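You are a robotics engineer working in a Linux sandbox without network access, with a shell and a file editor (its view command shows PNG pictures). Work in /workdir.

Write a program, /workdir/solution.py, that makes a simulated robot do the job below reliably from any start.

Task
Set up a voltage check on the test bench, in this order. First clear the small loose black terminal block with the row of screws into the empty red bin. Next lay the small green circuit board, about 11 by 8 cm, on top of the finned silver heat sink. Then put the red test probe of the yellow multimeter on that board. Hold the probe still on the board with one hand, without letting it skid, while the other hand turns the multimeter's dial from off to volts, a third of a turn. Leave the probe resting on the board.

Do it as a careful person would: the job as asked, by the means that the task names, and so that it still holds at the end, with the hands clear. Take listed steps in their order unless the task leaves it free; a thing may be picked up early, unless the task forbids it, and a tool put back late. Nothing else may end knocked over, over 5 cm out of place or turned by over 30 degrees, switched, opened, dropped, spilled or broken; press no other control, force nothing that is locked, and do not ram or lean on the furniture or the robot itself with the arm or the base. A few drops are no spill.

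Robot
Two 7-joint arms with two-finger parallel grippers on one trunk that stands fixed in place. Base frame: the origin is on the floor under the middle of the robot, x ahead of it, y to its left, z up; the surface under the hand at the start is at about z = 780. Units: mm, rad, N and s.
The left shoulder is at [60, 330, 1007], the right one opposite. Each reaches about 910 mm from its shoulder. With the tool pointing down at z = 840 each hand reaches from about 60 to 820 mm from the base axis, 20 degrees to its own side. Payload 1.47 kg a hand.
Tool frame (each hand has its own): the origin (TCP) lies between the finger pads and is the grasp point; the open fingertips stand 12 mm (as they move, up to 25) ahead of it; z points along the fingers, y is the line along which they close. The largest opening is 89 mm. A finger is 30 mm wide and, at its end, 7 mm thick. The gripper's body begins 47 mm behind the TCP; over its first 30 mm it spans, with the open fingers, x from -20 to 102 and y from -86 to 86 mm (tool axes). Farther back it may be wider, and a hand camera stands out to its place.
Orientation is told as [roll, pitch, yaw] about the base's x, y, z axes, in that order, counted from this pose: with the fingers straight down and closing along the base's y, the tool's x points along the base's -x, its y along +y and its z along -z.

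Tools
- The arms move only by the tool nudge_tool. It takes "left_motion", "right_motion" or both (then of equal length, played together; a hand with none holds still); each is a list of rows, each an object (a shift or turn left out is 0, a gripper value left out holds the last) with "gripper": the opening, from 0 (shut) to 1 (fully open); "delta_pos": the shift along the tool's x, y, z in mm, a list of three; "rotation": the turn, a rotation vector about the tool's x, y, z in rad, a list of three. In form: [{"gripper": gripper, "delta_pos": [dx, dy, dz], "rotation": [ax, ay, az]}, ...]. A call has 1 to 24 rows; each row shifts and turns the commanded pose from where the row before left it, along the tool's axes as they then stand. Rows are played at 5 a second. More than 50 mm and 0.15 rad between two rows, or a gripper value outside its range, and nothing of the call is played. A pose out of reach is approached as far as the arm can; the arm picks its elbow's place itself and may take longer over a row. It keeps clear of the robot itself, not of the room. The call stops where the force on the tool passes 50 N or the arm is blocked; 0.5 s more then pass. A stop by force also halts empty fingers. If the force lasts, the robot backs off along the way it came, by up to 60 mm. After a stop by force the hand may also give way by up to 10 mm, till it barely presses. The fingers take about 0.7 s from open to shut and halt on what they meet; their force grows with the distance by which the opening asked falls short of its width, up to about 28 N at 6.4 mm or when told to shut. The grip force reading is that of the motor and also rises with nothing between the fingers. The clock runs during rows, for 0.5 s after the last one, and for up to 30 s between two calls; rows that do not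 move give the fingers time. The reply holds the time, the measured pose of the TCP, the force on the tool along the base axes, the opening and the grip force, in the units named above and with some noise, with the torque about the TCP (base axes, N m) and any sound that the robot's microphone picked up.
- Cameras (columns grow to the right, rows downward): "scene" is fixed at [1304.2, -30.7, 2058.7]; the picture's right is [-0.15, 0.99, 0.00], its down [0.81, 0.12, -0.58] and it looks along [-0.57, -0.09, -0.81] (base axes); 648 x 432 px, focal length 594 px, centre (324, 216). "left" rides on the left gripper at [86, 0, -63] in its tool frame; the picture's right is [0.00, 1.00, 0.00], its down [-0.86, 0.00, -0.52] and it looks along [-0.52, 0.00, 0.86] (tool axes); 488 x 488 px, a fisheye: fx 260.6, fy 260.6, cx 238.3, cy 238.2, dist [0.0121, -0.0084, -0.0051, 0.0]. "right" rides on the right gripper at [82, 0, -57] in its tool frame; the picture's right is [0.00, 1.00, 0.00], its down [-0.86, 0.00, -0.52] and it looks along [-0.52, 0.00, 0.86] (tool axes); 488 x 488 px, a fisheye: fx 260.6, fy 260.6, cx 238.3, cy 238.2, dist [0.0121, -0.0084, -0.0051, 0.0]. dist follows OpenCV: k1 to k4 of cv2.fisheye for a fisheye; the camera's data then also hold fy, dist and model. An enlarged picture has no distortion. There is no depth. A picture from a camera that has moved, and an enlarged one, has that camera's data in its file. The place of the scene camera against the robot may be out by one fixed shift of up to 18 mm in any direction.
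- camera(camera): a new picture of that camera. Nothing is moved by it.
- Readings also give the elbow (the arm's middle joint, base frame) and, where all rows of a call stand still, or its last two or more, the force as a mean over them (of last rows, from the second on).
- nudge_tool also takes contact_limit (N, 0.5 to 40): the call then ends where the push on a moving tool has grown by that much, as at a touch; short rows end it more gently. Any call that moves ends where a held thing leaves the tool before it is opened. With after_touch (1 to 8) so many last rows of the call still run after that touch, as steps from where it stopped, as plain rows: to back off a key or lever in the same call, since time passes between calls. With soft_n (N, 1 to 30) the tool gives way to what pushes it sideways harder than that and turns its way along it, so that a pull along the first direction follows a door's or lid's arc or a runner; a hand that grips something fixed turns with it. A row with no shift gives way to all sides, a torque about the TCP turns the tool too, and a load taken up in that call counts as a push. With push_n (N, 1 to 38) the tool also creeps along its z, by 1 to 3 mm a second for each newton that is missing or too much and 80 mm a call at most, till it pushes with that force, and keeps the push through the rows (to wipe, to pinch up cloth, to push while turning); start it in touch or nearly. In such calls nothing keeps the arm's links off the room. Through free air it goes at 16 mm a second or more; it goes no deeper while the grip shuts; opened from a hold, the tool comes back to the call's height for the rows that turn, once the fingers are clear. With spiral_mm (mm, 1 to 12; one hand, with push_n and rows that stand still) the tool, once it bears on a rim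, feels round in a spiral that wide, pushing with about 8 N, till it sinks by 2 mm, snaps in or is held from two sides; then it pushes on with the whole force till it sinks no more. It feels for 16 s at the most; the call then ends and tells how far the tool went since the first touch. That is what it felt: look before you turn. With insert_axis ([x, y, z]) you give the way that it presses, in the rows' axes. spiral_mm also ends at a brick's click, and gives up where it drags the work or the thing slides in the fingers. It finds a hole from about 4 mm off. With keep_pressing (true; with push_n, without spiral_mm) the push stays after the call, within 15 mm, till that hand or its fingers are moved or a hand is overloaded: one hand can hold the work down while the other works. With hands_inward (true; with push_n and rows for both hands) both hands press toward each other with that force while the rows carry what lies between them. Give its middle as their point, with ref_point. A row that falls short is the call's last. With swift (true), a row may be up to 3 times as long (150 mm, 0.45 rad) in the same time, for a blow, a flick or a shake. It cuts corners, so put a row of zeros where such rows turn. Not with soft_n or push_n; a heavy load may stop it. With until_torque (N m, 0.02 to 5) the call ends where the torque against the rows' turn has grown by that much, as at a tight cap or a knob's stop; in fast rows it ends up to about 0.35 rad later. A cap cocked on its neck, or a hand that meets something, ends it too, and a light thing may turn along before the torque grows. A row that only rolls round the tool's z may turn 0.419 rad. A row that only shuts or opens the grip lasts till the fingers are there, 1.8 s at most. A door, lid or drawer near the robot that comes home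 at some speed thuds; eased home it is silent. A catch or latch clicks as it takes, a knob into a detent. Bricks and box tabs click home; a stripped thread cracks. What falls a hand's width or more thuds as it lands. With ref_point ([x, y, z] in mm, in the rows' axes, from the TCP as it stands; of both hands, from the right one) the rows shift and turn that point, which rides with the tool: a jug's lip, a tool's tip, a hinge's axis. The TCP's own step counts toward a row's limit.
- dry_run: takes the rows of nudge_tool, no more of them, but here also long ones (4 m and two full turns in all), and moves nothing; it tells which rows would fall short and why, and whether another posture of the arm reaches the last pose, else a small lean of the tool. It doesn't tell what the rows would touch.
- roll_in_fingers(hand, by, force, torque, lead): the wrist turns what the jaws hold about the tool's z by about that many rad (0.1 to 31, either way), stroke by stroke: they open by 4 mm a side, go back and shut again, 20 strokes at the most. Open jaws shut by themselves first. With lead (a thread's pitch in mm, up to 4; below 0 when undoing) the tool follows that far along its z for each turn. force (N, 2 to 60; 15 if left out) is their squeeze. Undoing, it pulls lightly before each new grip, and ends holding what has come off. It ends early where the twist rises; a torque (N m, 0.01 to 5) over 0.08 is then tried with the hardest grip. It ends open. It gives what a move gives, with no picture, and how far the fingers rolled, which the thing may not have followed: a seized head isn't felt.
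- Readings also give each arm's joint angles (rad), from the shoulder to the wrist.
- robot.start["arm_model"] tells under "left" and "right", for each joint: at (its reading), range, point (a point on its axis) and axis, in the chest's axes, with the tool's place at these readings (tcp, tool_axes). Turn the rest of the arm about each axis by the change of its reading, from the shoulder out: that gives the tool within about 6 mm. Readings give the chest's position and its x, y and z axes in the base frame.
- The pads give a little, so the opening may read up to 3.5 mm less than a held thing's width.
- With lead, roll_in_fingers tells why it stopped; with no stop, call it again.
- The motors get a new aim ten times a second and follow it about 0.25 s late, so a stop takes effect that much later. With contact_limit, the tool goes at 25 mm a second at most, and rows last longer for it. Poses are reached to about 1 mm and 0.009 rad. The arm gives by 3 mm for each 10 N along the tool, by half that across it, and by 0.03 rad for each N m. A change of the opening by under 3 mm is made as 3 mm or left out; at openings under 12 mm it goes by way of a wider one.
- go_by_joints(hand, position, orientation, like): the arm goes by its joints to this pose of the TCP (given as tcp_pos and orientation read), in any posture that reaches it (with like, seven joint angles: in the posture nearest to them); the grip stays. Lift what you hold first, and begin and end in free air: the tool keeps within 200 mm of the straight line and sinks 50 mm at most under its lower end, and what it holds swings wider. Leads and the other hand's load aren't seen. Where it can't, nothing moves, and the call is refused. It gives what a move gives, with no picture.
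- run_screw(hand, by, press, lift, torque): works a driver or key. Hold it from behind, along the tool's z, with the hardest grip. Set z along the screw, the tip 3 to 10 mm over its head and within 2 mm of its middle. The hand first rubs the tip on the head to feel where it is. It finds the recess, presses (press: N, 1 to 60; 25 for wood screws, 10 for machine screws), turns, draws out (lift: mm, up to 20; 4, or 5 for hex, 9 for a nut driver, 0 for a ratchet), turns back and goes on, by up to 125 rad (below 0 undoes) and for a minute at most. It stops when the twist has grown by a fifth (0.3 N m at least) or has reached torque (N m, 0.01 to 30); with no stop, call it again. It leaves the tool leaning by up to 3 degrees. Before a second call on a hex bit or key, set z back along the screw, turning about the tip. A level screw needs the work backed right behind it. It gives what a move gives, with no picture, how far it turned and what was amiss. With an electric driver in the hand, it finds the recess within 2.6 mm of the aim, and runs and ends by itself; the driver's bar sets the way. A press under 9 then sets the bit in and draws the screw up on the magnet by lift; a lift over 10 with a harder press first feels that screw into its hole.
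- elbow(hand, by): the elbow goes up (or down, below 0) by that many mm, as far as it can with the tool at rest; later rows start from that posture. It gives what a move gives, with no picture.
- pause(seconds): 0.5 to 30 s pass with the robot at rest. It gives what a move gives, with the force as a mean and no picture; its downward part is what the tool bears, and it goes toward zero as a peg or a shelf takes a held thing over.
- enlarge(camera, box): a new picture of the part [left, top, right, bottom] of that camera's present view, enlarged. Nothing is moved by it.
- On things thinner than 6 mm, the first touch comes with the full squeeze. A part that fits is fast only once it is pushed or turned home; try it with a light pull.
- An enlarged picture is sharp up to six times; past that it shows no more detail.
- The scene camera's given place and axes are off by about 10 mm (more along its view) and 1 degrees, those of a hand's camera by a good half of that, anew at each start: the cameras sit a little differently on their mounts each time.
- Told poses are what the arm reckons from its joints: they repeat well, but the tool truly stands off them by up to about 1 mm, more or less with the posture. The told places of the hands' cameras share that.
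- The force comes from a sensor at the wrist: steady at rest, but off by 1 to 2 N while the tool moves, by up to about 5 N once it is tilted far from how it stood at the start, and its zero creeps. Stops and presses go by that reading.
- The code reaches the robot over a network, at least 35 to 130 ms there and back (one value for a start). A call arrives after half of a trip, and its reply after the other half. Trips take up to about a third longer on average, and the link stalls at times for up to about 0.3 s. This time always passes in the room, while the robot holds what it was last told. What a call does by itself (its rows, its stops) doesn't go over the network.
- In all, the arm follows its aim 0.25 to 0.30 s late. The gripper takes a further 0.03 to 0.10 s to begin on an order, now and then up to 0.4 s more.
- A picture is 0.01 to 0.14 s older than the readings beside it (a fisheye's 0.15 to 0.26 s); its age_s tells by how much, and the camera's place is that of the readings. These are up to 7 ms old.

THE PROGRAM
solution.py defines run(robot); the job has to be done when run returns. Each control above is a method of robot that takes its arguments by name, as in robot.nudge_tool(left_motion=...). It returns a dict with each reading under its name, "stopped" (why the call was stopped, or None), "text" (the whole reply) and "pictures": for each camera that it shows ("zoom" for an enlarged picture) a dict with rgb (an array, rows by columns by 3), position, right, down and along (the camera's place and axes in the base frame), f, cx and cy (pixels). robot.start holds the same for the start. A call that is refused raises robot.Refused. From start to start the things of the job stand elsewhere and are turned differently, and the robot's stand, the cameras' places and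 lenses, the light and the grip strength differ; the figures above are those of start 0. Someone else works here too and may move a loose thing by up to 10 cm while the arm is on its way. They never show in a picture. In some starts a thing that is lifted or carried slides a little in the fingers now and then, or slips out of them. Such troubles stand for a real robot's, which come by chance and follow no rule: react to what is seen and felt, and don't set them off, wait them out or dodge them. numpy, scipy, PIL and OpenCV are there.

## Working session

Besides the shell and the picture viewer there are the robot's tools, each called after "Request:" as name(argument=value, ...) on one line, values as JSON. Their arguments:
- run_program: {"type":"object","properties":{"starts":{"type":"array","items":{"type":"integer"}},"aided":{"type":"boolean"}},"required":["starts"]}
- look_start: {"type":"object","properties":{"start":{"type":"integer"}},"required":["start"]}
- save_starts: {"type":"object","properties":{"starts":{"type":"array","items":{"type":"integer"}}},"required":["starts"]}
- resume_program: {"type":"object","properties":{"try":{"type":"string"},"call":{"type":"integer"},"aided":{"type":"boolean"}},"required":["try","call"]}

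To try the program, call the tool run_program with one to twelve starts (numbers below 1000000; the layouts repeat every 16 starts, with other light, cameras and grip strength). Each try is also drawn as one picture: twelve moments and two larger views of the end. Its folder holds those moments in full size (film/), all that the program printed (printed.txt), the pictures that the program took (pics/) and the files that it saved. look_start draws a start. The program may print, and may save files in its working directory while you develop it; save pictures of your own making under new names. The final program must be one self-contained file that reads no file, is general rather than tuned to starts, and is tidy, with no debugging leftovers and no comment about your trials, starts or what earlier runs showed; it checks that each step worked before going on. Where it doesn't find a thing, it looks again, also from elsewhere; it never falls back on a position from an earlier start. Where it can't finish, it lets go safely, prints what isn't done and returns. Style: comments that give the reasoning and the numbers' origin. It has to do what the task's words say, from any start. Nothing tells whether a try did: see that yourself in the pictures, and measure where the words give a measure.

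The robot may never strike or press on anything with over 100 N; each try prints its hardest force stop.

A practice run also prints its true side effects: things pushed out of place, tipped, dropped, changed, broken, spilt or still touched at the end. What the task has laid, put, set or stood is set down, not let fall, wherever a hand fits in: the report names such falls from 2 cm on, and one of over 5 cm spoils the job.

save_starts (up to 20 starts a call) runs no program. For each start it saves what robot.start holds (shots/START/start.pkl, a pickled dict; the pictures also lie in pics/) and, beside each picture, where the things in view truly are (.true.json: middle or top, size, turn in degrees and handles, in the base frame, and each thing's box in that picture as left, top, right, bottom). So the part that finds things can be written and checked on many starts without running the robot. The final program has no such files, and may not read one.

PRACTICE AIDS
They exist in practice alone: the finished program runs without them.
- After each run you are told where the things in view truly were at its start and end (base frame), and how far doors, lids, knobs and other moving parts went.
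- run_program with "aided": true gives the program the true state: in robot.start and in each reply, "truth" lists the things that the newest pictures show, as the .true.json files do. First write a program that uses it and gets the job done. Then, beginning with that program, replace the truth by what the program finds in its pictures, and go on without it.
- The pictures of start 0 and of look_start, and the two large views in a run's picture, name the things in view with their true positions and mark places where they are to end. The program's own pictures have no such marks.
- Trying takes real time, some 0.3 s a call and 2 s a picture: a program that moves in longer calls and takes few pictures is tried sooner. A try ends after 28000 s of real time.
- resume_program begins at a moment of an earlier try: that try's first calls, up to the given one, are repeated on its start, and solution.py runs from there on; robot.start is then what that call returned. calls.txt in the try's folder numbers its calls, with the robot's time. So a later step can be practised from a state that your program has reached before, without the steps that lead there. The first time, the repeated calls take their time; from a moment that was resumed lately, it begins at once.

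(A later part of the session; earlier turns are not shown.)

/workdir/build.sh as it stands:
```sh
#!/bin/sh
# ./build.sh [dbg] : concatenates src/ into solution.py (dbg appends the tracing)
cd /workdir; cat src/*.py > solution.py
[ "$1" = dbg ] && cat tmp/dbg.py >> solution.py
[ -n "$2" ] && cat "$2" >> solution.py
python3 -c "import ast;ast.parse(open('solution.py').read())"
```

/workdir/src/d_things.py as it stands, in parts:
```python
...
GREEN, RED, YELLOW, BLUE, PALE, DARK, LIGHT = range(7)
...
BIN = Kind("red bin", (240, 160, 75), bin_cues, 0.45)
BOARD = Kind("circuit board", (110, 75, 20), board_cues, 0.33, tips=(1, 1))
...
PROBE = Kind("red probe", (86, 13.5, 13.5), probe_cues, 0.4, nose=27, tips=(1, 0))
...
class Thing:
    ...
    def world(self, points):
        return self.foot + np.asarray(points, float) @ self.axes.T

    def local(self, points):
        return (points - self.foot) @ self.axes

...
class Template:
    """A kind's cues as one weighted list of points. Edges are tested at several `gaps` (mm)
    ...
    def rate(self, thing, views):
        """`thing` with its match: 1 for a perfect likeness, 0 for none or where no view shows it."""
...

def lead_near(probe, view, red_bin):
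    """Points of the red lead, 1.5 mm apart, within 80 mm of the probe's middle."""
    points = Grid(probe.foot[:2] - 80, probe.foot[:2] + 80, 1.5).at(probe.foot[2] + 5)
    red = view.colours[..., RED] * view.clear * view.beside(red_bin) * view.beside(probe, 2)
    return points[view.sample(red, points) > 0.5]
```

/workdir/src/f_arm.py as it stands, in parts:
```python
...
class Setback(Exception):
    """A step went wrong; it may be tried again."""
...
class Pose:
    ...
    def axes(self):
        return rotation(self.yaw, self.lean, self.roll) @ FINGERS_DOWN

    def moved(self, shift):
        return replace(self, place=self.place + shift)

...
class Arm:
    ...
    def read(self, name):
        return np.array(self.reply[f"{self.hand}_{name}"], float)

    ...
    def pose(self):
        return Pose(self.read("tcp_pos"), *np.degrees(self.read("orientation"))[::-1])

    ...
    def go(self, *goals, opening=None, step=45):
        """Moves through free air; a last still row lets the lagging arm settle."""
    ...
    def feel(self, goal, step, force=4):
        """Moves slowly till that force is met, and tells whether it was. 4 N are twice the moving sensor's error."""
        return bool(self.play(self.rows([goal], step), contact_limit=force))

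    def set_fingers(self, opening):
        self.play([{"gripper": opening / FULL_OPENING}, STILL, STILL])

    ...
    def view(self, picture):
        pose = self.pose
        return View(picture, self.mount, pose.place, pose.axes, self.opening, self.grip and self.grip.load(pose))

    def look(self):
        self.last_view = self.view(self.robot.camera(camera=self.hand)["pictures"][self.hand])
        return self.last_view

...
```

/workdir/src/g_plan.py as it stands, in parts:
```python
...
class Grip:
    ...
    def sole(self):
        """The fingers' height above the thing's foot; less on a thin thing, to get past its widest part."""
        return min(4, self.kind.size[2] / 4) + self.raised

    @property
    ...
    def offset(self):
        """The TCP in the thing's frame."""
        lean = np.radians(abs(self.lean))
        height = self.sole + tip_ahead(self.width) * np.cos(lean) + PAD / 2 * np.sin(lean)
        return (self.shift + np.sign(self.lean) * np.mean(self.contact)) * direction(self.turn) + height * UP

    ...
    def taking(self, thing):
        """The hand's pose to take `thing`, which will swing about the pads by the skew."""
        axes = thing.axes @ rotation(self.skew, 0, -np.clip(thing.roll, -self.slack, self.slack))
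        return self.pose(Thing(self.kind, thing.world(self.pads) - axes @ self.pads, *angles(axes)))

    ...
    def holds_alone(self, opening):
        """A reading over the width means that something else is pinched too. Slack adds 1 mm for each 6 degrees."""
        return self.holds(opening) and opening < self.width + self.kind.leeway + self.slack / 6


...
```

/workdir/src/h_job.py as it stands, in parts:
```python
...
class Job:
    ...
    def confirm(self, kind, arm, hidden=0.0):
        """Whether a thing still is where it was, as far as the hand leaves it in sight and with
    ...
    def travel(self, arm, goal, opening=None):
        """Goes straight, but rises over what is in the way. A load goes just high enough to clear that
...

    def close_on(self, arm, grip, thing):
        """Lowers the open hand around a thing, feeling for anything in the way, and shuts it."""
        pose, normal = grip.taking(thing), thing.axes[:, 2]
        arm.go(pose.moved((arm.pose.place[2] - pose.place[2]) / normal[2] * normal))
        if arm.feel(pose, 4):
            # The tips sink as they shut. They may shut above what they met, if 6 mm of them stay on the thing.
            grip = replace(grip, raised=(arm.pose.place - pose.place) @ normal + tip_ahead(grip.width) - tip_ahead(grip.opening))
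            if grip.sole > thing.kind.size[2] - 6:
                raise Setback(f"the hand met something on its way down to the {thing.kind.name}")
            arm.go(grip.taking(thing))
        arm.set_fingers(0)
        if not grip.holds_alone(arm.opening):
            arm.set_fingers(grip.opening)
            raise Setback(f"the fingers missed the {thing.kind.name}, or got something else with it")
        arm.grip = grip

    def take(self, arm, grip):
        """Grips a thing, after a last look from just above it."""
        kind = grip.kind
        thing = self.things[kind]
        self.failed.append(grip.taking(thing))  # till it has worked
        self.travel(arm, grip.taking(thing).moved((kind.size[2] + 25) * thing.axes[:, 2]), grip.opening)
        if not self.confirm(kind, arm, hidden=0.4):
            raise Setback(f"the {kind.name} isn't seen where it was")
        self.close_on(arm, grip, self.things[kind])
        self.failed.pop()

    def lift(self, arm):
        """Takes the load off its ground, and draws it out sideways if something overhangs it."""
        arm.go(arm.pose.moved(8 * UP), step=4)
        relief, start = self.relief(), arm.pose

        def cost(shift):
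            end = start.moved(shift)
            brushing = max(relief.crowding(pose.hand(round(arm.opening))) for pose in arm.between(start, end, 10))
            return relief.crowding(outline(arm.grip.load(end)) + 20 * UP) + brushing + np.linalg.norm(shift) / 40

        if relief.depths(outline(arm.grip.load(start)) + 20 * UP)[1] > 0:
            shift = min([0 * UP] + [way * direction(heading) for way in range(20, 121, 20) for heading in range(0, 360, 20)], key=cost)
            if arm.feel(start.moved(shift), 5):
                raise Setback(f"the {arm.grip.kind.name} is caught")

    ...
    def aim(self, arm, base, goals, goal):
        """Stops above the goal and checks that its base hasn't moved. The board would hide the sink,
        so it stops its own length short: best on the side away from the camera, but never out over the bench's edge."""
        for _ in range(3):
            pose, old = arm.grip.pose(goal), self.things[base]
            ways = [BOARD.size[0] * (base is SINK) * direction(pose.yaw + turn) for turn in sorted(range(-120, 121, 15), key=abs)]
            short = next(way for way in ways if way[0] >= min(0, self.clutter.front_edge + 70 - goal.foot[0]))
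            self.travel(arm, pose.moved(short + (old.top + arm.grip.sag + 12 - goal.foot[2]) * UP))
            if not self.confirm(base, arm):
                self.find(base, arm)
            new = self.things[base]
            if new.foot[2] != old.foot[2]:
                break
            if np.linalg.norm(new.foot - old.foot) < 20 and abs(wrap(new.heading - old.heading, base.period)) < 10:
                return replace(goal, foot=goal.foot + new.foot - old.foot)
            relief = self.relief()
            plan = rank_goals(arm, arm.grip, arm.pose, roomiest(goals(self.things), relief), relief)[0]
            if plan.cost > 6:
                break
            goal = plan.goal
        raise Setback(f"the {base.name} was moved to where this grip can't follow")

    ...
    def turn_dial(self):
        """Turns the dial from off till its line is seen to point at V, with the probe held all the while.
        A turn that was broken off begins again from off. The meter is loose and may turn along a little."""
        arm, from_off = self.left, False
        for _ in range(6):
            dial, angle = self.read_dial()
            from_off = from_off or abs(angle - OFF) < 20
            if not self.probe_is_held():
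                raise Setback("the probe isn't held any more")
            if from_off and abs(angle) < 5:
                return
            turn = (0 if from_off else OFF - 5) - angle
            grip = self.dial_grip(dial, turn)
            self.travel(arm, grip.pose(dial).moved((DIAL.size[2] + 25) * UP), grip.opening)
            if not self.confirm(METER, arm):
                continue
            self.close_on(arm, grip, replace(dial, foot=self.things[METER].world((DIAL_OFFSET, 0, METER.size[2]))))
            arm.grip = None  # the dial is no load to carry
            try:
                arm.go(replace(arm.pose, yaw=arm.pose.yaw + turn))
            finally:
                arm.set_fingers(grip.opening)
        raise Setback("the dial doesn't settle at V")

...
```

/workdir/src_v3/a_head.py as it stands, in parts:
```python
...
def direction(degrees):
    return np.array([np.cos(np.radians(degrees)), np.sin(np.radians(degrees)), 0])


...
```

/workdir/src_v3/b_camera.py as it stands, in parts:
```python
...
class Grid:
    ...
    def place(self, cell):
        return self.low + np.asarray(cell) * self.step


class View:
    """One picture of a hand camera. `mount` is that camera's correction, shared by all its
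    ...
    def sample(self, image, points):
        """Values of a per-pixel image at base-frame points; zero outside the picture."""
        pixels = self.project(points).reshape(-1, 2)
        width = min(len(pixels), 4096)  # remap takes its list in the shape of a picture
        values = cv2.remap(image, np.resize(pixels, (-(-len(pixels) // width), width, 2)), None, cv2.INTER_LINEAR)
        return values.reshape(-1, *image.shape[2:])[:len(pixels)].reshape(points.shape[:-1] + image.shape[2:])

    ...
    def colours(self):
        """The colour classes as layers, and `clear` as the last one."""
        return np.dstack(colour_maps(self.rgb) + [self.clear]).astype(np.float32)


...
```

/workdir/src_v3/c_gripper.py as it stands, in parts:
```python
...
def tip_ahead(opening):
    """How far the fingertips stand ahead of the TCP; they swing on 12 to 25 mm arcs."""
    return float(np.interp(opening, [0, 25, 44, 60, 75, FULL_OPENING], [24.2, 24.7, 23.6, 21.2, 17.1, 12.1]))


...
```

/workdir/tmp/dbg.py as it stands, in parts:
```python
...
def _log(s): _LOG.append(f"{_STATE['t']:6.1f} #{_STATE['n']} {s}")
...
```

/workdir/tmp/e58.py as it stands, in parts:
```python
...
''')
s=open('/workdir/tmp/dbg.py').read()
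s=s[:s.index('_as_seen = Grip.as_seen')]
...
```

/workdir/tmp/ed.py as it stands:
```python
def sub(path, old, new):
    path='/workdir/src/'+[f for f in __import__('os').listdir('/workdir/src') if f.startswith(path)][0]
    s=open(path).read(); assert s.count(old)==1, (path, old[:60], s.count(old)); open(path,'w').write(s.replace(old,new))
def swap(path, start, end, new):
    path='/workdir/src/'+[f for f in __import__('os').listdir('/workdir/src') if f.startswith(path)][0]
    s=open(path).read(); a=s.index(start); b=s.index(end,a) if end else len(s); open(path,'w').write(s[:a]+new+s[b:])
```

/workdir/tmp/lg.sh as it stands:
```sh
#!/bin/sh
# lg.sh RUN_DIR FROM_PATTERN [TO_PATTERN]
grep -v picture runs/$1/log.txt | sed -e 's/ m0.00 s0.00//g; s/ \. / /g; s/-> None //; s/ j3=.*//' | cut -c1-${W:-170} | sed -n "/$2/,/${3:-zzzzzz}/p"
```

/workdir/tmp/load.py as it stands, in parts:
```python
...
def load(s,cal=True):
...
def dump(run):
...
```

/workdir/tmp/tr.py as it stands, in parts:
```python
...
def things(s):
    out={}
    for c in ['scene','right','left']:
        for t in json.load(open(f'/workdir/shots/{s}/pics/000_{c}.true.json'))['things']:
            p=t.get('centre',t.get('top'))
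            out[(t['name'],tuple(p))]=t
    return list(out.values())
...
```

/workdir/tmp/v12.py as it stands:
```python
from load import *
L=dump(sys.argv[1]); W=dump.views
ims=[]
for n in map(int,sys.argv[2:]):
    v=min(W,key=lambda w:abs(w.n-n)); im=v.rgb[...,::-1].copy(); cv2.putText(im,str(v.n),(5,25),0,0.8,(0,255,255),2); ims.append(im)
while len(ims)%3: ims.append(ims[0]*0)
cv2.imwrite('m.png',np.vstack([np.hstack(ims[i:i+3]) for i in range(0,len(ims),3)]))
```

View /workdir/tmp/m.png

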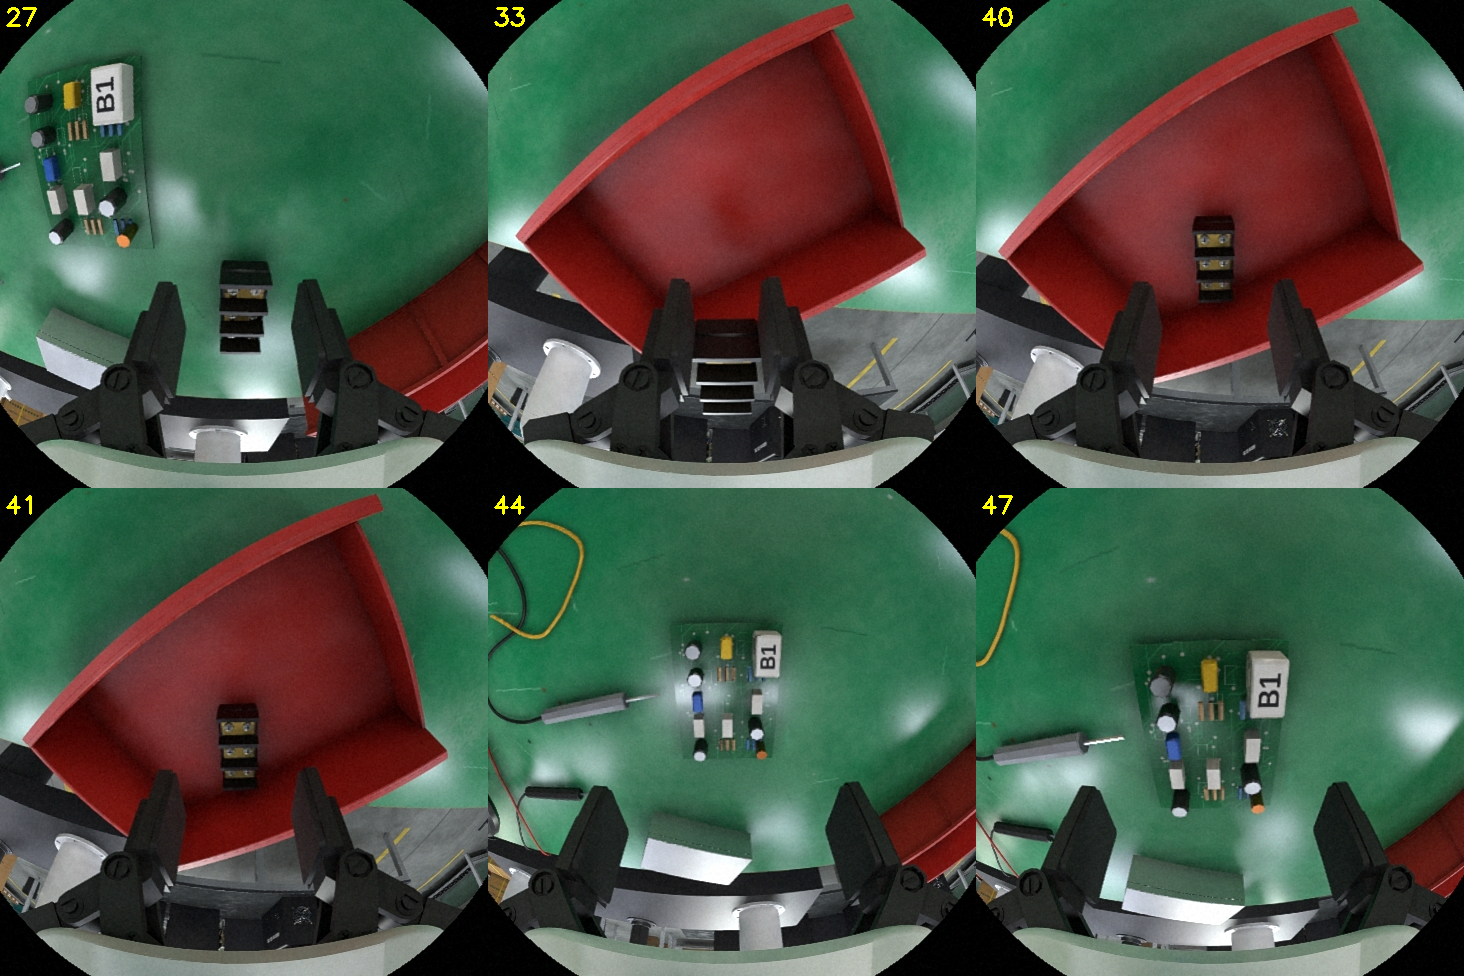

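```bash
cd /workdir/tmp && cat load.py && cat t60.py && cat inhand.py | head -40
```

```text
import pickle,glob,sys,time,numpy as np,cv2,os
G={}
exec('\n'.join(open(f).read() for f in sorted(glob.glob('/workdir/src/*.py'))),G); globals().update({k:v for k,v in G.items() if not k.startswith('__')})
def load(s,cal=True):
    D=pickle.load(open(f'/workdir/data/{s}.pkl','rb')); M={'left':np.zeros(6),'right':np.zeros(6)}
    if cal: M=pickle.load(open('/workdir/data/mounts.pk','rb'))[s]
    T={}
    for d in D:
        d['v']=View(d['pic'],M[d['hand']],d['tcp'],d['R'],d['opening'])
        for t in d['truth'] or []:
            n=t['name']
            if n=='test probe' and t['yaw']==-85: n='black probe'
            T[n]=t
    return D,M,T
def views(D,tag,hand=None): return [d['v'] for d in D if d['tag']==tag and hand in (None,d['hand'])]
KN={'terminal block':(BLOCK,0,0),'red reject bin':(BIN,270,0),'control board':(BOARD,0,0),'heat sink':(SINK,90,0),'test probe':(PROBE,0,-13),'multimeter':(METER,90,0)}
def truth(T,n):
    k,turn,off=KN[n]; t=T[n]; c=t.get('centre',t.get('top')); h=t['yaw']+turn
    return Thing(k,np.array([c[0],c[1],780.])+off*direction(h),h)
def err(a,t):
    d=t.local(a.foot); return np.array([d[0],d[1],wrap(a.heading-t.heading,t.kind.period)])
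KINDS={k.name:k for k in G.values() if isinstance(k,Kind) and k is not FALLEN_BLOCK}
def unplain(p): return Thing(KINDS[p[0]],*p[1:])
def dump(run):
    L,V=pickle.load(open(f'/workdir/runs/{run}/dump.pkl','rb'))
    W=[View(dict(v['pic'],rgb=cv2.imdecode(v['png'],1)),v['mount'],v['tcp'],v['R'],v['opening'],v['load'] and unplain(v['load'])) for v in V]
    for w,v in zip(W,V): w.T=v['truth']; w.n=v['n']; w.hand=v['hand']
    for d in L:
        d['things']={KINDS[p[0]]:unplain(p) for p in d.get('things',[])}; d['kind']=KINDS[d['kind']]
        if 'views' in d: d['vs']=[W[i] for i in d['views']]; d['v']=d['vs'][-1]
        d['T']=d['truth']
    dump.views=W
    return L
class FR:
    start={}
from load import *
C=pickle.load(open('inhand.pk','rb')); ims=[]
for d in C:
    k=KINDS[d['kind']]; w=View(*d['view']); pose=Pose(w.tcp,*angles(w.tool_axes@FINGERS_DOWN)); g=Grip(k,*d['g'])
    T=Template(k,[1,2,3]); n=g.as_seen(pose,w,k); o=T.rate(g.load(pose),[w]); r=T.rate(n.load(pose),[w])
    def off(g): L=g.load(pose); return ((d['c']-L.world((13*(k is PROBE),0,k.size[2]/2)))@L.axes).round().astype(int)[::2].tolist()
    d['txt']=f"{d['run']} {d['g']} {off(g)} old {o.match:.2f}/{o.seen:.2f}"+(f" new {r.match:.2f}/{r.seen:.2f} {off(n)}" if any(n.moved) else '')
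    if any(n.moved) and abs(off(n)[1])+abs(off(n)[0])>9 and len(ims)<8:
        im=cv2.resize(w.rgb[...,::-1],None,fx=2,fy=2); im[cv2.resize(w.clear,None,fx=2,fy=2)<.5]//=2
        for t,c in ((o,(0,255,255)),(r,(255,255,0))):
            for p in w.project(t.world(rim(0,0,k.size[2]*(.5 if k is PROBE else 1),*k.size[:2],0,20)[0])): cv2.circle(im,tuple(((p+.5)*2).astype(int)),1,c,-1)
        ims.append(im[300:860,300:680])
for k in ('terminal block','red probe'): print('\n'.join(d['txt'].replace(', ',',') for d in sorted(C,key=lambda d:d['g']) if d['kind']==k))
cv2.imwrite('m.png',np.vstack([np.hstack(ims[:4]),np.hstack(ims[4:8])]))
from load import *
import re
TN={"terminal block":"terminal block","circuit board":"control board","red probe":"test probe"}
for run in sorted(glob.glob('/workdir/runs/'+sys.argv[1])):
    run=os.path.basename(run); dump(run); out=[]
    for w in dump.views:
        if w.load:
            t=w.T[TN[w.load.kind.name]]; c=np.array(t['centre']); mid=w.load.world((13*(w.load.kind is PROBE),0,w.load.kind.size[2]/2))
            d=(c-mid)@w.load.axes
            out.append(f"{w.load.kind.name.split()[-1]}#{w.n}({d[0]:.0f},{d[1]:.0f},{d[2]:.0f})")
    print(run[4:],' '.join(out))
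```

```bash
cd /workdir/tmp && cat > t61.py <<'EOF'
from load import *
TN={"terminal block":"terminal block","circuit board":"control board","red probe":"test probe"}
rows=[]
for run in sorted(glob.glob('/workdir/runs/02[1-4]*')):
    run=os.path.basename(run)
    try: dump(run)
    except Exception as e: continue
    for w in dump.views:
        if not w.load: continue
        L=w.load; k=L.kind; t=w.T[TN[k.name]]; c=np.array(t['centre'])
        way=w.tool_axes[:,0]*np.array([1,1,0]); way/=np.linalg.norm(way)
        d=(c-L.world((13*(k is PROBE),0,k.size[2]/2)))
        v=View.__new__(View); v.__dict__.update({a:b for a,b in w.__dict__.items() if a not in('clear','colours')}); v.load=None
        T=Template(k,[2,4]); S=np.arange(-70,71,3.5)
        m=np.array([T.rate(replace(L,foot=L.foot+s*way),[v]).match for s in S])
        near=m[np.abs(S)<=15].max(); far=np.where(np.abs(S)>20,m,-9); 
        rows.append((k.name,run[:3]+run[9:],w.n,d@way,d[2],near,far.max(),S[far.argmax()]))
for k in TN:
    R=[r for r in rows if r[0]==k]; print(k,len(R),'near pct',np.percentile([r[5] for r in R],[5,25,50,90]).round(2))
    for r in sorted(R,key=lambda r:r[5]-r[6])[:9]: print('   %s #%d true %.0f dz %.0f near %.2f far %.2f at %.0f'%r[1:])
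EOF
python3 t61.py
```

```text
terminal block 38 near pct [0.16 0.26 0.3  0.36]
   024151 #33 true -49 dz -0 near 0.07 far 0.10 at -60
   023140 #43 true 1 dz 1 near 0.17 far 0.16 at 24
   023140 #81 true 4 dz 3 near 0.17 far 0.16 at 24
   024140 #59 true 1 dz 0 near 0.17 far 0.14 at 24
   024156 #33 true -0 dz -0 near 0.16 far 0.13 at 24
   022137 #33 true -1 dz 2 near 0.27 far 0.23 at 21
   022135 #43 true -1 dz -0 near 0.13 far 0.09 at 24
   023140 #80 true 4 dz 4 near 0.19 far 0.15 at 24
   024149 #33 true -3 dz -0 near 0.28 far 0.22 at 21
circuit board 37 near pct [0.41 0.51 0.54 0.65]
   023142 #108 true -2 dz -8 near 0.35 far 0.11 at 49
   024156 #53 true -1 dz -1 near 0.41 far 0.14 at 42
   022136 #51 true -3 dz -1 near 0.41 far 0.11 at 56
   022135 #61 true -3 dz -0 near 0.42 far 0.12 at 42
   022131 #51 true -1 dz -1 near 0.43 far 0.12 at 38
   022129 #51 true -2 dz 0 near 0.43 far 0.10 at 42
   022137 #160 true -1 dz -5 near 0.51 far 0.16 at 21
   024148 #53 true 1 dz 0 near 0.47 far 0.10 at 28
   024153 #67 true -2 dz -1 near 0.52 far 0.15 at 46
red probe 53 near pct [0.1  0.16 0.22 0.4 ]
   022138 #70 true 2 dz -4 near 0.16 far 0.21 at 28
   023143 #70 true 2 dz -4 near 0.11 far 0.13 at 28
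   024154 #73 true 6 dz -0 near 0.14 far 0.15 at 28
   024148 #77 true 3 dz 2 near 0.21 far 0.21 at 21
   023142 #126 true 4 dz 0 near 0.10 far 0.08 at 24
   024150 #72 true 7 dz 0 near 0.22 far 0.18 at 28
   024148 #75 true 2 dz 2 near 0.14 far 0.10 at 21
   022127 #69 true 6 dz 1 near 0.22 far 0.17 at 24
   024147 #100 true 1 dz -0 near 0.26 far 0.21 at 21
```

```bash
cd /workdir/tmp && cat > t62.py <<'EOF'
from load import *
TN={"terminal block":"terminal block","circuit board":"control board","red probe":"test probe"}
rows=[]
for run in sorted(glob.glob('/workdir/runs/02[1-4]*')):
    run=os.path.basename(run)
    try: dump(run)
    except Exception as e: continue
    for w in dump.views:
        if not w.load or w.load.kind is not PROBE: continue
        L=w.load; k=L.kind; t=w.T[TN[k.name]]; c=np.array(t['centre'])
        d=(c-L.world((13*(k is PROBE),0,k.size[2]/2)))@L.axes
        v=View.__new__(View); v.__dict__.update({a:b for a,b in w.__dict__.items() if a not in('clear','colours')}); v.load=None
        S=np.arange(-70,71,5.0); val=v.sample(v.colours,L.world(np.c_[S,0*S,0*S+9]))
        s=''.join('#' if x[-1]<.5 else 'g' if x[GREEN]>.5 else 'R' if x[RED]>.5 else '.' for x in val)
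        cam=np.sign(L.local(w.pose()[0])[0])
        rows.append(f"{run[:3]+run[9:]} {s[:6]}|{s[6:-6]}|{s[-6:]} cam{cam:+.0f} {d.round().astype(int)[::2]}")
print('\n'.join(sorted(rows,key=lambda r:r.split()[2])))
EOF
python3 t62.py
```

```text
022128 ######|######RRRRRRRRRRR|Rgggg. cam+1 [ 0 -1]
022129 ###...|RRRRRRRRRRRRRRRRR|Rggggg cam+1 [ 2 -1]
022131 .....R|RRRRRRRRRRRRRRRRR|R..... cam+1 [2 0]
022132 ....RR|RRRRRRRRRRRRRRRRR|.g...g cam+1 [2 0]
022135 #####R|RRRRRRRRRRRRRRRRR|...... cam+1 [ 1 -1]
022136 ###.g.|RRRRRRRRRRRRRRRRR|...... cam+1 [0 0]
022137 ######|######RRRRRRRRRRR|.ggggg cam+1 [-2  0]
023139 ..ggg.|RRRRRRRRRRRRRRRRR|.....g cam+1 [ 0 -3]
023141 ##.RRR|RRRRRRRRRRRRRRRRR|Rggggg cam+1 [ 2 -1]
023144 ######|#######RRRRRRRR.R|.ggggg cam+1 [-1 -2]
023146 ##...R|RRRRRRRRRRRRRRRRR|.ggg.g cam+1 [ 27 -88]
024140 ....gR|RRRRRRRRRRRRRRRRR|ggg### cam+1 [-100 -143]
024147 ##...R|RRRRRRRRRRRRRRRRR|R..... cam+1 [ 1 -1]
024147 ##...R|RRRRRRRRRRRRRRRRR|R..... cam+1 [ 2 -1]
024147 ##gggR|RRRRRRRRRRRRRRRRR|R..... cam+1 [1 0]
024147 ##...R|RRRRRRRRRRRRRRRRR|Rg..g. cam+1 [2 0]
024147 ##gggR|RRRRRRRRRRRRRRRRR|R..... cam+1 [ 1 -1]
024147 ##...R|RRRR..RRRRRRRRRRR|Rggggg cam+1 [ 1 -1]
024151 ###.RR|RRRRRRRRRRRRRRRRR|.....g cam+1 [2 1]
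024152 ..RRRR|RRRRRRRRRRRRRRRRR|..gggg cam+1 [1 0]
024153 ######|###RRRRRRRRRRRRRR|..gg.. cam+1 [-2  0]
024156 .....R|RRRRRRRRRRRRRRRRR|Rgggg# cam+1 [3 1]
021126 g.g.RR|RRRRRRRRRRRRRRRRR|R....# cam-1 [-1  0]
022127 g...RR|RRRRRRRRRRRRRRRRR|R...R# cam-1 [-6  1]
022130 g.gg.R|RRRRRRRRRRRRRRRRR|R....g cam-1 [-1  0]
022133 g.g..R|RRRRRRRRRRRRRRRRR|R..### cam-1 [0 0]
022134 ggggRR|RRRRRRRRRRRRRRRRR|R.#### cam-1 [1 0]
022138 gggRRR|RRRRRRRRRR...RRRR|R..... cam-1 [-2 -4]
022138 gggg.R|RRRRRRRRRR..RRRRR|R....R cam-1 [0 0]
023130 g.ggRR|RRRRRRRRRRRRRRRRR|....gg cam-1 [-3  0]
023142 .ggRRR|RRRRRRRRRRRRRRRRR|###### cam-1 [-4  0]
023143 gggRRR|RRRRRRRRRRRRRRRRR|R....# cam-1 [-2 -4]
023146 gggggR|RRRRRRRRRRRRRRRRR|ggg... cam-1 [  3 -16]
023146 gggggR|RRRRRRRRRRRRRRRRR|gggggg cam-1 [  3 -16]
023146 ....gR|RRRRRRRRRRRRRRRRR|gggggg cam-1 [  3 -16]
023146 ....gR|RRRRRRRRRRRRRRRRR|gggggg cam-1 [  3 -16]
023146 gggggR|RRRRRRRRRRRRRRRRR|gggg.. cam-1 [  3 -16]
024146 ggggRR|RRRRRRRRRRRRRRRRR|R....g cam-1 [-3 -1]
024148 ggggRR|RRRRRRRRRRRRRRRRR|R....R cam-1 [-3  1]
024148 ggggRR|RRRRRRRRRRRRRRRRR|R....R cam-1 [-3  1]
024148 gg.gRR|RRRRRRRRRRRRRRRRR|R....R cam-1 [-3  1]
024148 ggggRR|RRRRRRRRRR......R|...... cam-1 [-4  1]
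024148 gg..RR|RRRRRRRRRRRRRRRRR|R....R cam-1 [-3  1]
024148 gg..RR|RRRRRRRRRRRRRRRRR|Rggggg cam-1 [-4  1]
024149 g.g.RR|RRRRRRRRRRRRRRRRR|R..### cam-1 [0 0]
024149 g.g.RR|RRRRRRRRRRRRRRRRR|R..### cam-1 [0 0]
024149 ggg.RR|RRRRRRRRRRRRRRRRR|R..### cam-1 [0 0]
024149 ggggRR|RRRRRRRRRRRRRRRRR|...### cam-1 [-1  0]
024149 ggggRR|RRRRRRRRRRRRRRRRR|R..### cam-1 [0 1]
024149 gg.ggR|RRRRRRRRRRRRRRRRR|Rgg### cam-1 [-1 -1]
024150 ggg.RR|RRRRRRRRRRR..RRRR|...### cam-1 [-7  0]
024154 g.ggRR|RRRRRRRRRRRRRRRRR|....RR cam-1 [-6  0]
024155 .ggRRR|RRRRRRRRRRRRRRRRR|R..RRR cam-1 [-6 -2]
```

```bash
cd /workdir && cat > tmp/e59.py <<'EOF'
import sys; sys.path.insert(0,'/workdir/tmp')
from ed import *
sub('g','''        return min(4, self.kind.size[2] / 4) + self.raised
''','''        return min(4, self.kind.size[2] / 4)
''')
sub('g','''        height = self.sole + tip_ahead''','''        height = self.sole + self.raised + tip_ahead''')
swap('h','    def close_on(self','    def lift(self','''    def close_on(self, arm, grip, thing):
        """Lowers the open hand around a thing, feeling for anything in the way, and shuts it. Returns the grip it got."""
        pose, normal = grip.taking(thing), thing.axes[:, 2]
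        arm.go(pose.moved((arm.pose.place[2] - pose.place[2]) / normal[2] * normal))
        if arm.feel(pose, 4):
            # The tips sink as they shut. They may shut above what they met, if 6 mm of them stay on the thing.
            sinking = tip_ahead(grip.width) - tip_ahead(grip.opening)
            grip = replace(grip, raised=(arm.pose.place - pose.place) @ normal + sinking)
            if grip.sole + grip.raised > thing.kind.size[2] - 6:
                raise Setback(f"the hand met something on its way down to the {thing.kind.name}")
            arm.go(grip.taking(thing))
        arm.set_fingers(0)
        if not grip.holds_alone(arm.opening) or (thing.kind is PROBE and off_centre(arm.look(), grip.load(arm.pose))):
            arm.set_fingers(grip.opening)
            raise Setback(f"the fingers didn't get the {thing.kind.name} as planned")
        return grip

    def take(self, arm, grip):
        """Grips a thing, after a last look from just above it."""
        kind = grip.kind
        thing = self.things[kind]
        self.failed.append(grip.taking(thing))  # till it has worked
        self.travel(arm, grip.taking(thing).moved((kind.size[2] + 25) * thing.axes[:, 2]), grip.opening)
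        if not self.confirm(kind, arm, hidden=0.4):
            raise Setback(f"the {kind.name} isn't seen where it was")
        arm.grip = self.close_on(arm, grip, self.things[kind])
        self.failed.pop()

''')
sub('h','''            arm.grip = None  # the dial is no load to carry
''','')
sub('d','''def lead_near(probe''','''def off_centre(view, probe):
    """Whether green ground shows along a fifth of where the probe should be. The opening
    can't tell if it was shifted lengthwise, and set down so it would topple off the board."""
    middle_line = np.linspace((-40, 0, 9), (40, 0, 9), 17)
    return view.sample(view.colours[..., GREEN] * view.clear, probe.world(middle_line)).mean() > 0.2


def lead_near(probe''')
s=open('/workdir/tmp/dbg.py').read()
s+='''_off = off_centre
def off_centre(view, probe):
    r = _off(view, probe); _log(f"off_centre {view.sample(view.colours[..., GREEN] * view.clear, probe.world(np.linspace((-40, 0, 9), (40, 0, 9), 17))).mean():.2f}"); return r
'''
open('/workdir/tmp/dbg.py','w').write(s)
EOF
python3 tmp/e59.py && grep -n "sole" src/*.py && ./build.sh dbg && python3 -c "import solution"; W=165 tmp/lg.sh 024_start140 'feel \[(456,-40' 'read_dial' | head -30; W=165 tmp/lg.sh 024_start148 'plan_move \[probe' 'read_dial' | head -40
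```

```text
src/g_plan.py:50:    def sole(self):
src/g_plan.py:60:        return self.kind.size[2] - self.sole + min(65, reach * np.sin(np.radians(tip)))
src/g_plan.py:71:        lean, depth = np.radians(abs(self.lean)), self.kind.size[2] / 2 - self.sole
src/g_plan.py:85:        height = self.sole + self.raised + tip_ahead(self.width) * np.cos(lean) + PAD / 2 * np.sin(lean)
src/h_job.py:199:            if grip.sole + grip.raised > thing.kind.size[2] - 6:
 226.8 #123 feel [(456,-40,816.0,-168,0) 5] -> False right at (455,-41,815.4,-168,0) o13.2 F[ 0.2  0.3 -0.8]
 226.8 #123 lift [right] 
 231.1 #125 confirm [board right] -> True board(446,-230,816,34 m0.22 s0.26)
 231.1 #125 aim [right board probe(444,-224,836,-66)] -> probe(444,-224,836,-66) 
 231.1 #125 set_down probe(444,-224,836,-66) G(t180 l0 s48 k0 o36) sag 75 z 863.8
 237.1 #127 feel [(424,-180,879.8,114,-0) 4] -> False right at (424,-180,879.2,114,0) o12.8 F[-0.1  0.1 -0.4]
 239.8 #128 feel [(424,-180,855.8,114,-0) 2] -> True right at (424,-179,862.5,114,0) o12.8 F[0.4 0.2 0.9]
 241.5 #129 set_fingers [36] right at (424,-179,862.6,114,-0) o36.1 F[ 0.3  0.1 -0.4]
 244.1 #132 find [board right] -> board(446,-229,816,32 m0.70 s1.00) TRUE [446, -230, 826] 33
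 244.1 #133 find [probe right] -> probe(443,-223,836,-64 m0.86 s1.00) TRUE [518, -93, 787] -80
 248.0 #135 find [probe right] -> probe(443,-223,836,-64 m0.87 s1.00) TRUE [518, -93, 787] -80
 250.9 #137 confirm [probe right] -> True probe(443,-223,836,-65 m0.72 s1.00)
 254.8 #139 feel [(443,-223,863.8,115,-0) 4] -> False right at (444,-223,863.1,115,-0) o36.1 F[ 0.3  0.  -0.3]
 256.4 #140 set_fingers [0] right at (444,-223,863.3,115,-0) o13.2 F[ 0.2  0.  -0.2]
 260.1 #142 probe_is_held [] -> True 
 265.0 #144 find [multimeter left] -> multimeter(477,224,780,13 m0.62 s1.00) TRUE [478, 224, 800] -78
 265.0 #145 read_dial [] -> [dial(463,221,822,132) 119.6] 
 112.8 #61 plan_move [probe [left right]] -> [P(0.2 right G(t0 l0 s0 k0 o36) probe(433,-215,836,-66)) True] 
 120.7 #63 find [probe right] -> probe(422,-70,780,-76 m0.84 s1.00) TRUE [425, -81, 787] -76
 120.7 #64 plan_move [probe [right]] -> [P(0.2 right G(t0 l0 s0 k0 o36) probe(433,-215,836,-66)) True] 
 120.7 #64 drag_clear [right probe] -> False 
 124.8 #66 confirm [probe right] -> True probe(422,-71,780,-76 m0.80 s1.00)
 128.8 #68 feel [(422,-71,807.8,-76,-0) 4] -> False right at (422,-71,806.9,-76,0) o36.1 F[ 0.2 -0.1  0.2]
 130.4 #69 set_fingers [0] right at (422,-71,807.0,-76,0) o12.9 F[0.1 0.1 0.2]
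 131.7 #70 lift [right] 
 135.7 #72 confirm [board right] -> False board(436,-220,816,-47 m0.17 s0.24)
 155.7 #82 fallen board(435,-220,818,-49 p2 r1 m0.40 s0.50) TRUE [438, -221, 826] -48 cpu 6
 155.7 #82 find [board right] -> board(436,-220,816,-49 m0.38 s0.48) TRUE [438, -221, 826] -48
 155.7 #82 aim [right board probe(433,-215,836,-66)] -> probe(433,-214,836,-66) 
 155.7 #82 set_down probe(433,-214,836,-66) G(t0 l0 s0 k0 o36) sag 75 z 863.8
 173.3 #85 feel [(433,-214,879.8,-66,-0) 4] -> False right at (433,-214,880.6,-67,-0) o13.1 F[ 0.3  0.  -0.1]
 176.3 #86 feel [(433,-214,855.8,-66,-0) 2] -> True right at (434,-214,863.3,-66,0) o12.9 F[0.2 0.1 0.7]
 177.7 #87 set_fingers [36] right at (434,-214,863.3,-66,0) o36.1 F[0.1 0.1 0.2]
 180.4 #90 find [board right] -> board(436,-220,816,-48 m0.77 s1.00) TRUE [438, -221, 826] -48
 180.4 #91 find [probe right] -> probe(433,-212,836,-66 m0.83 s1.00) TRUE [438, -223, 843] -66
 184.2 #93 find [probe right] -> probe(433,-212,836,-67 m0.84 s1.00) TRUE [438, -223, 843] -66
 187.1 #95 confirm [probe right] -> True probe(434,-215,836,-66 m0.66 s1.00)
 191.0 #97 feel [(434,-215,863.8,-66,-0) 4] -> False right at (434,-215,864.3,-66,-0) o36.1 F[0.2 0.  0.3]
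 192.9 #98 set_fingers [0] right at (434,-215,864.3,-66,0) o12.9 F[ 0.2 -0.1  0. ]
 196.6 #100 probe_is_held [] -> True 
 201.6 #102 find [multimeter left] -> multimeter(477,224,780,13 m0.65 s1.00) TRUE [478, 224, 800] -78
 201.6 #103 read_dial [] -> [dial(462,221,822,132) 119.9] 
```

```bash
cd /workdir/tmp && grep -h -B1 'aim \[right board' ../runs/024*/log.txt | grep -v "^--" | cut -c1-120 | grep -v aim; grep -h 'confirm \[board right' ../runs/024*/log.txt | grep 816 | cut -c1-100; python3 v12.py 024_start148 72 75 77
```

```text
 231.1 #125 confirm [board right] -> True board(446,-230,816,34 m0.22 s0.26)
 241.2 #122 confirm [board right] -> True board(549,-94,816,-91 m0.24 s0.26)
 155.7 #82 find [board right] -> board(436,-220,816,-49 m0.38 s0.48) TRUE [438, -221, 826] -48
 158.7 #82 find [board right] -> board(484,-185,816,-54 m0.38 s0.41) TRUE [485, -187, 826] -53
 138.0 #72 confirm [board right] -> True board(501,-147,816,-91 m0.23 s0.26)
 175.6 #87 confirm [board right] -> True board(417,-186,816,45 m0.25 s0.35)
 167.6 #86 confirm [board right] -> True board(441,-69,816,-78 m0.40 s0.47)
 138.2 #73 confirm [board right] -> True board(497,-164,816,-87 m0.25 s0.33)
 131.5 #73 confirm [board right] -> True board(448,-241,816,-141 m0.67 s1.00)
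 141.3 #73 confirm [board right] -> True board(443,-235,816,33 m0.25 s0.30)
 231.1 #125 confirm [board right] -> True board(446,-230,816,34 m0.22 s0.26)
 241.2 #122 confirm [board right] -> True board(549,-94,816,-91 m0.24 s0.26)
 135.7 #72 confirm [board right] -> False board(436,-220,816,-47 m0.17 s0.24)
 138.9 #72 confirm [board right] -> False board(484,-185,816,-54 m0.21 s0.23)
 138.0 #72 confirm [board right] -> True board(501,-147,816,-91 m0.23 s0.26)
 175.6 #87 confirm [board right] -> True board(417,-186,816,45 m0.25 s0.35)
 167.6 #86 confirm [board right] -> True board(441,-69,816,-78 m0.40 s0.47)
 138.2 #73 confirm [board right] -> True board(497,-164,816,-87 m0.25 s0.33)
 131.5 #73 confirm [board right] -> True board(448,-241,816,-141 m0.67 s1.00)
 141.3 #73 confirm [board right] -> True board(443,-235,816,33 m0.25 s0.30)
```

View /workdir/tmp/m.png

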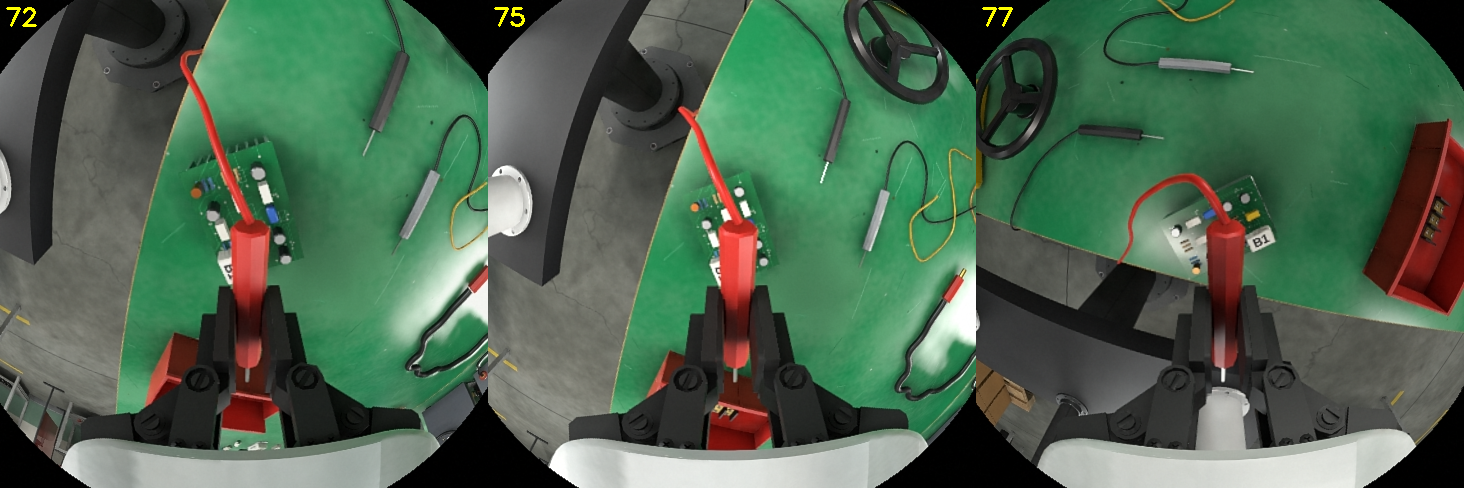

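```bash
cd /workdir && cat > tmp/e60.py <<'EOF'
import sys; sys.path.insert(0,'/workdir/tmp')
from ed import *
swap('h','''        """Stops above the goal and checks''','''            self.travel(arm, pose.moved(short''','''        """Stops above the goal and checks that its base hasn't moved. The load would hide any base but the bin, so it
        stops a board's length short: best on the side away from the camera, but never out over the bench's edge."""
        for _ in range(3):
            pose, old = arm.grip.pose(goal), self.things[base]
            ways = [BOARD.size[0] * (base is not BIN) * direction(pose.yaw + turn)
                    for turn in sorted(range(-120, 121, 15), key=abs)]
            short = next(way for way in ways if way[0] >= min(0, self.clutter.front_edge + 70 - goal.foot[0]))
''')
EOF
python3 tmp/e60.py && ./build.sh dbg && python3 -c "import solution"
```

```text
(no output)
```

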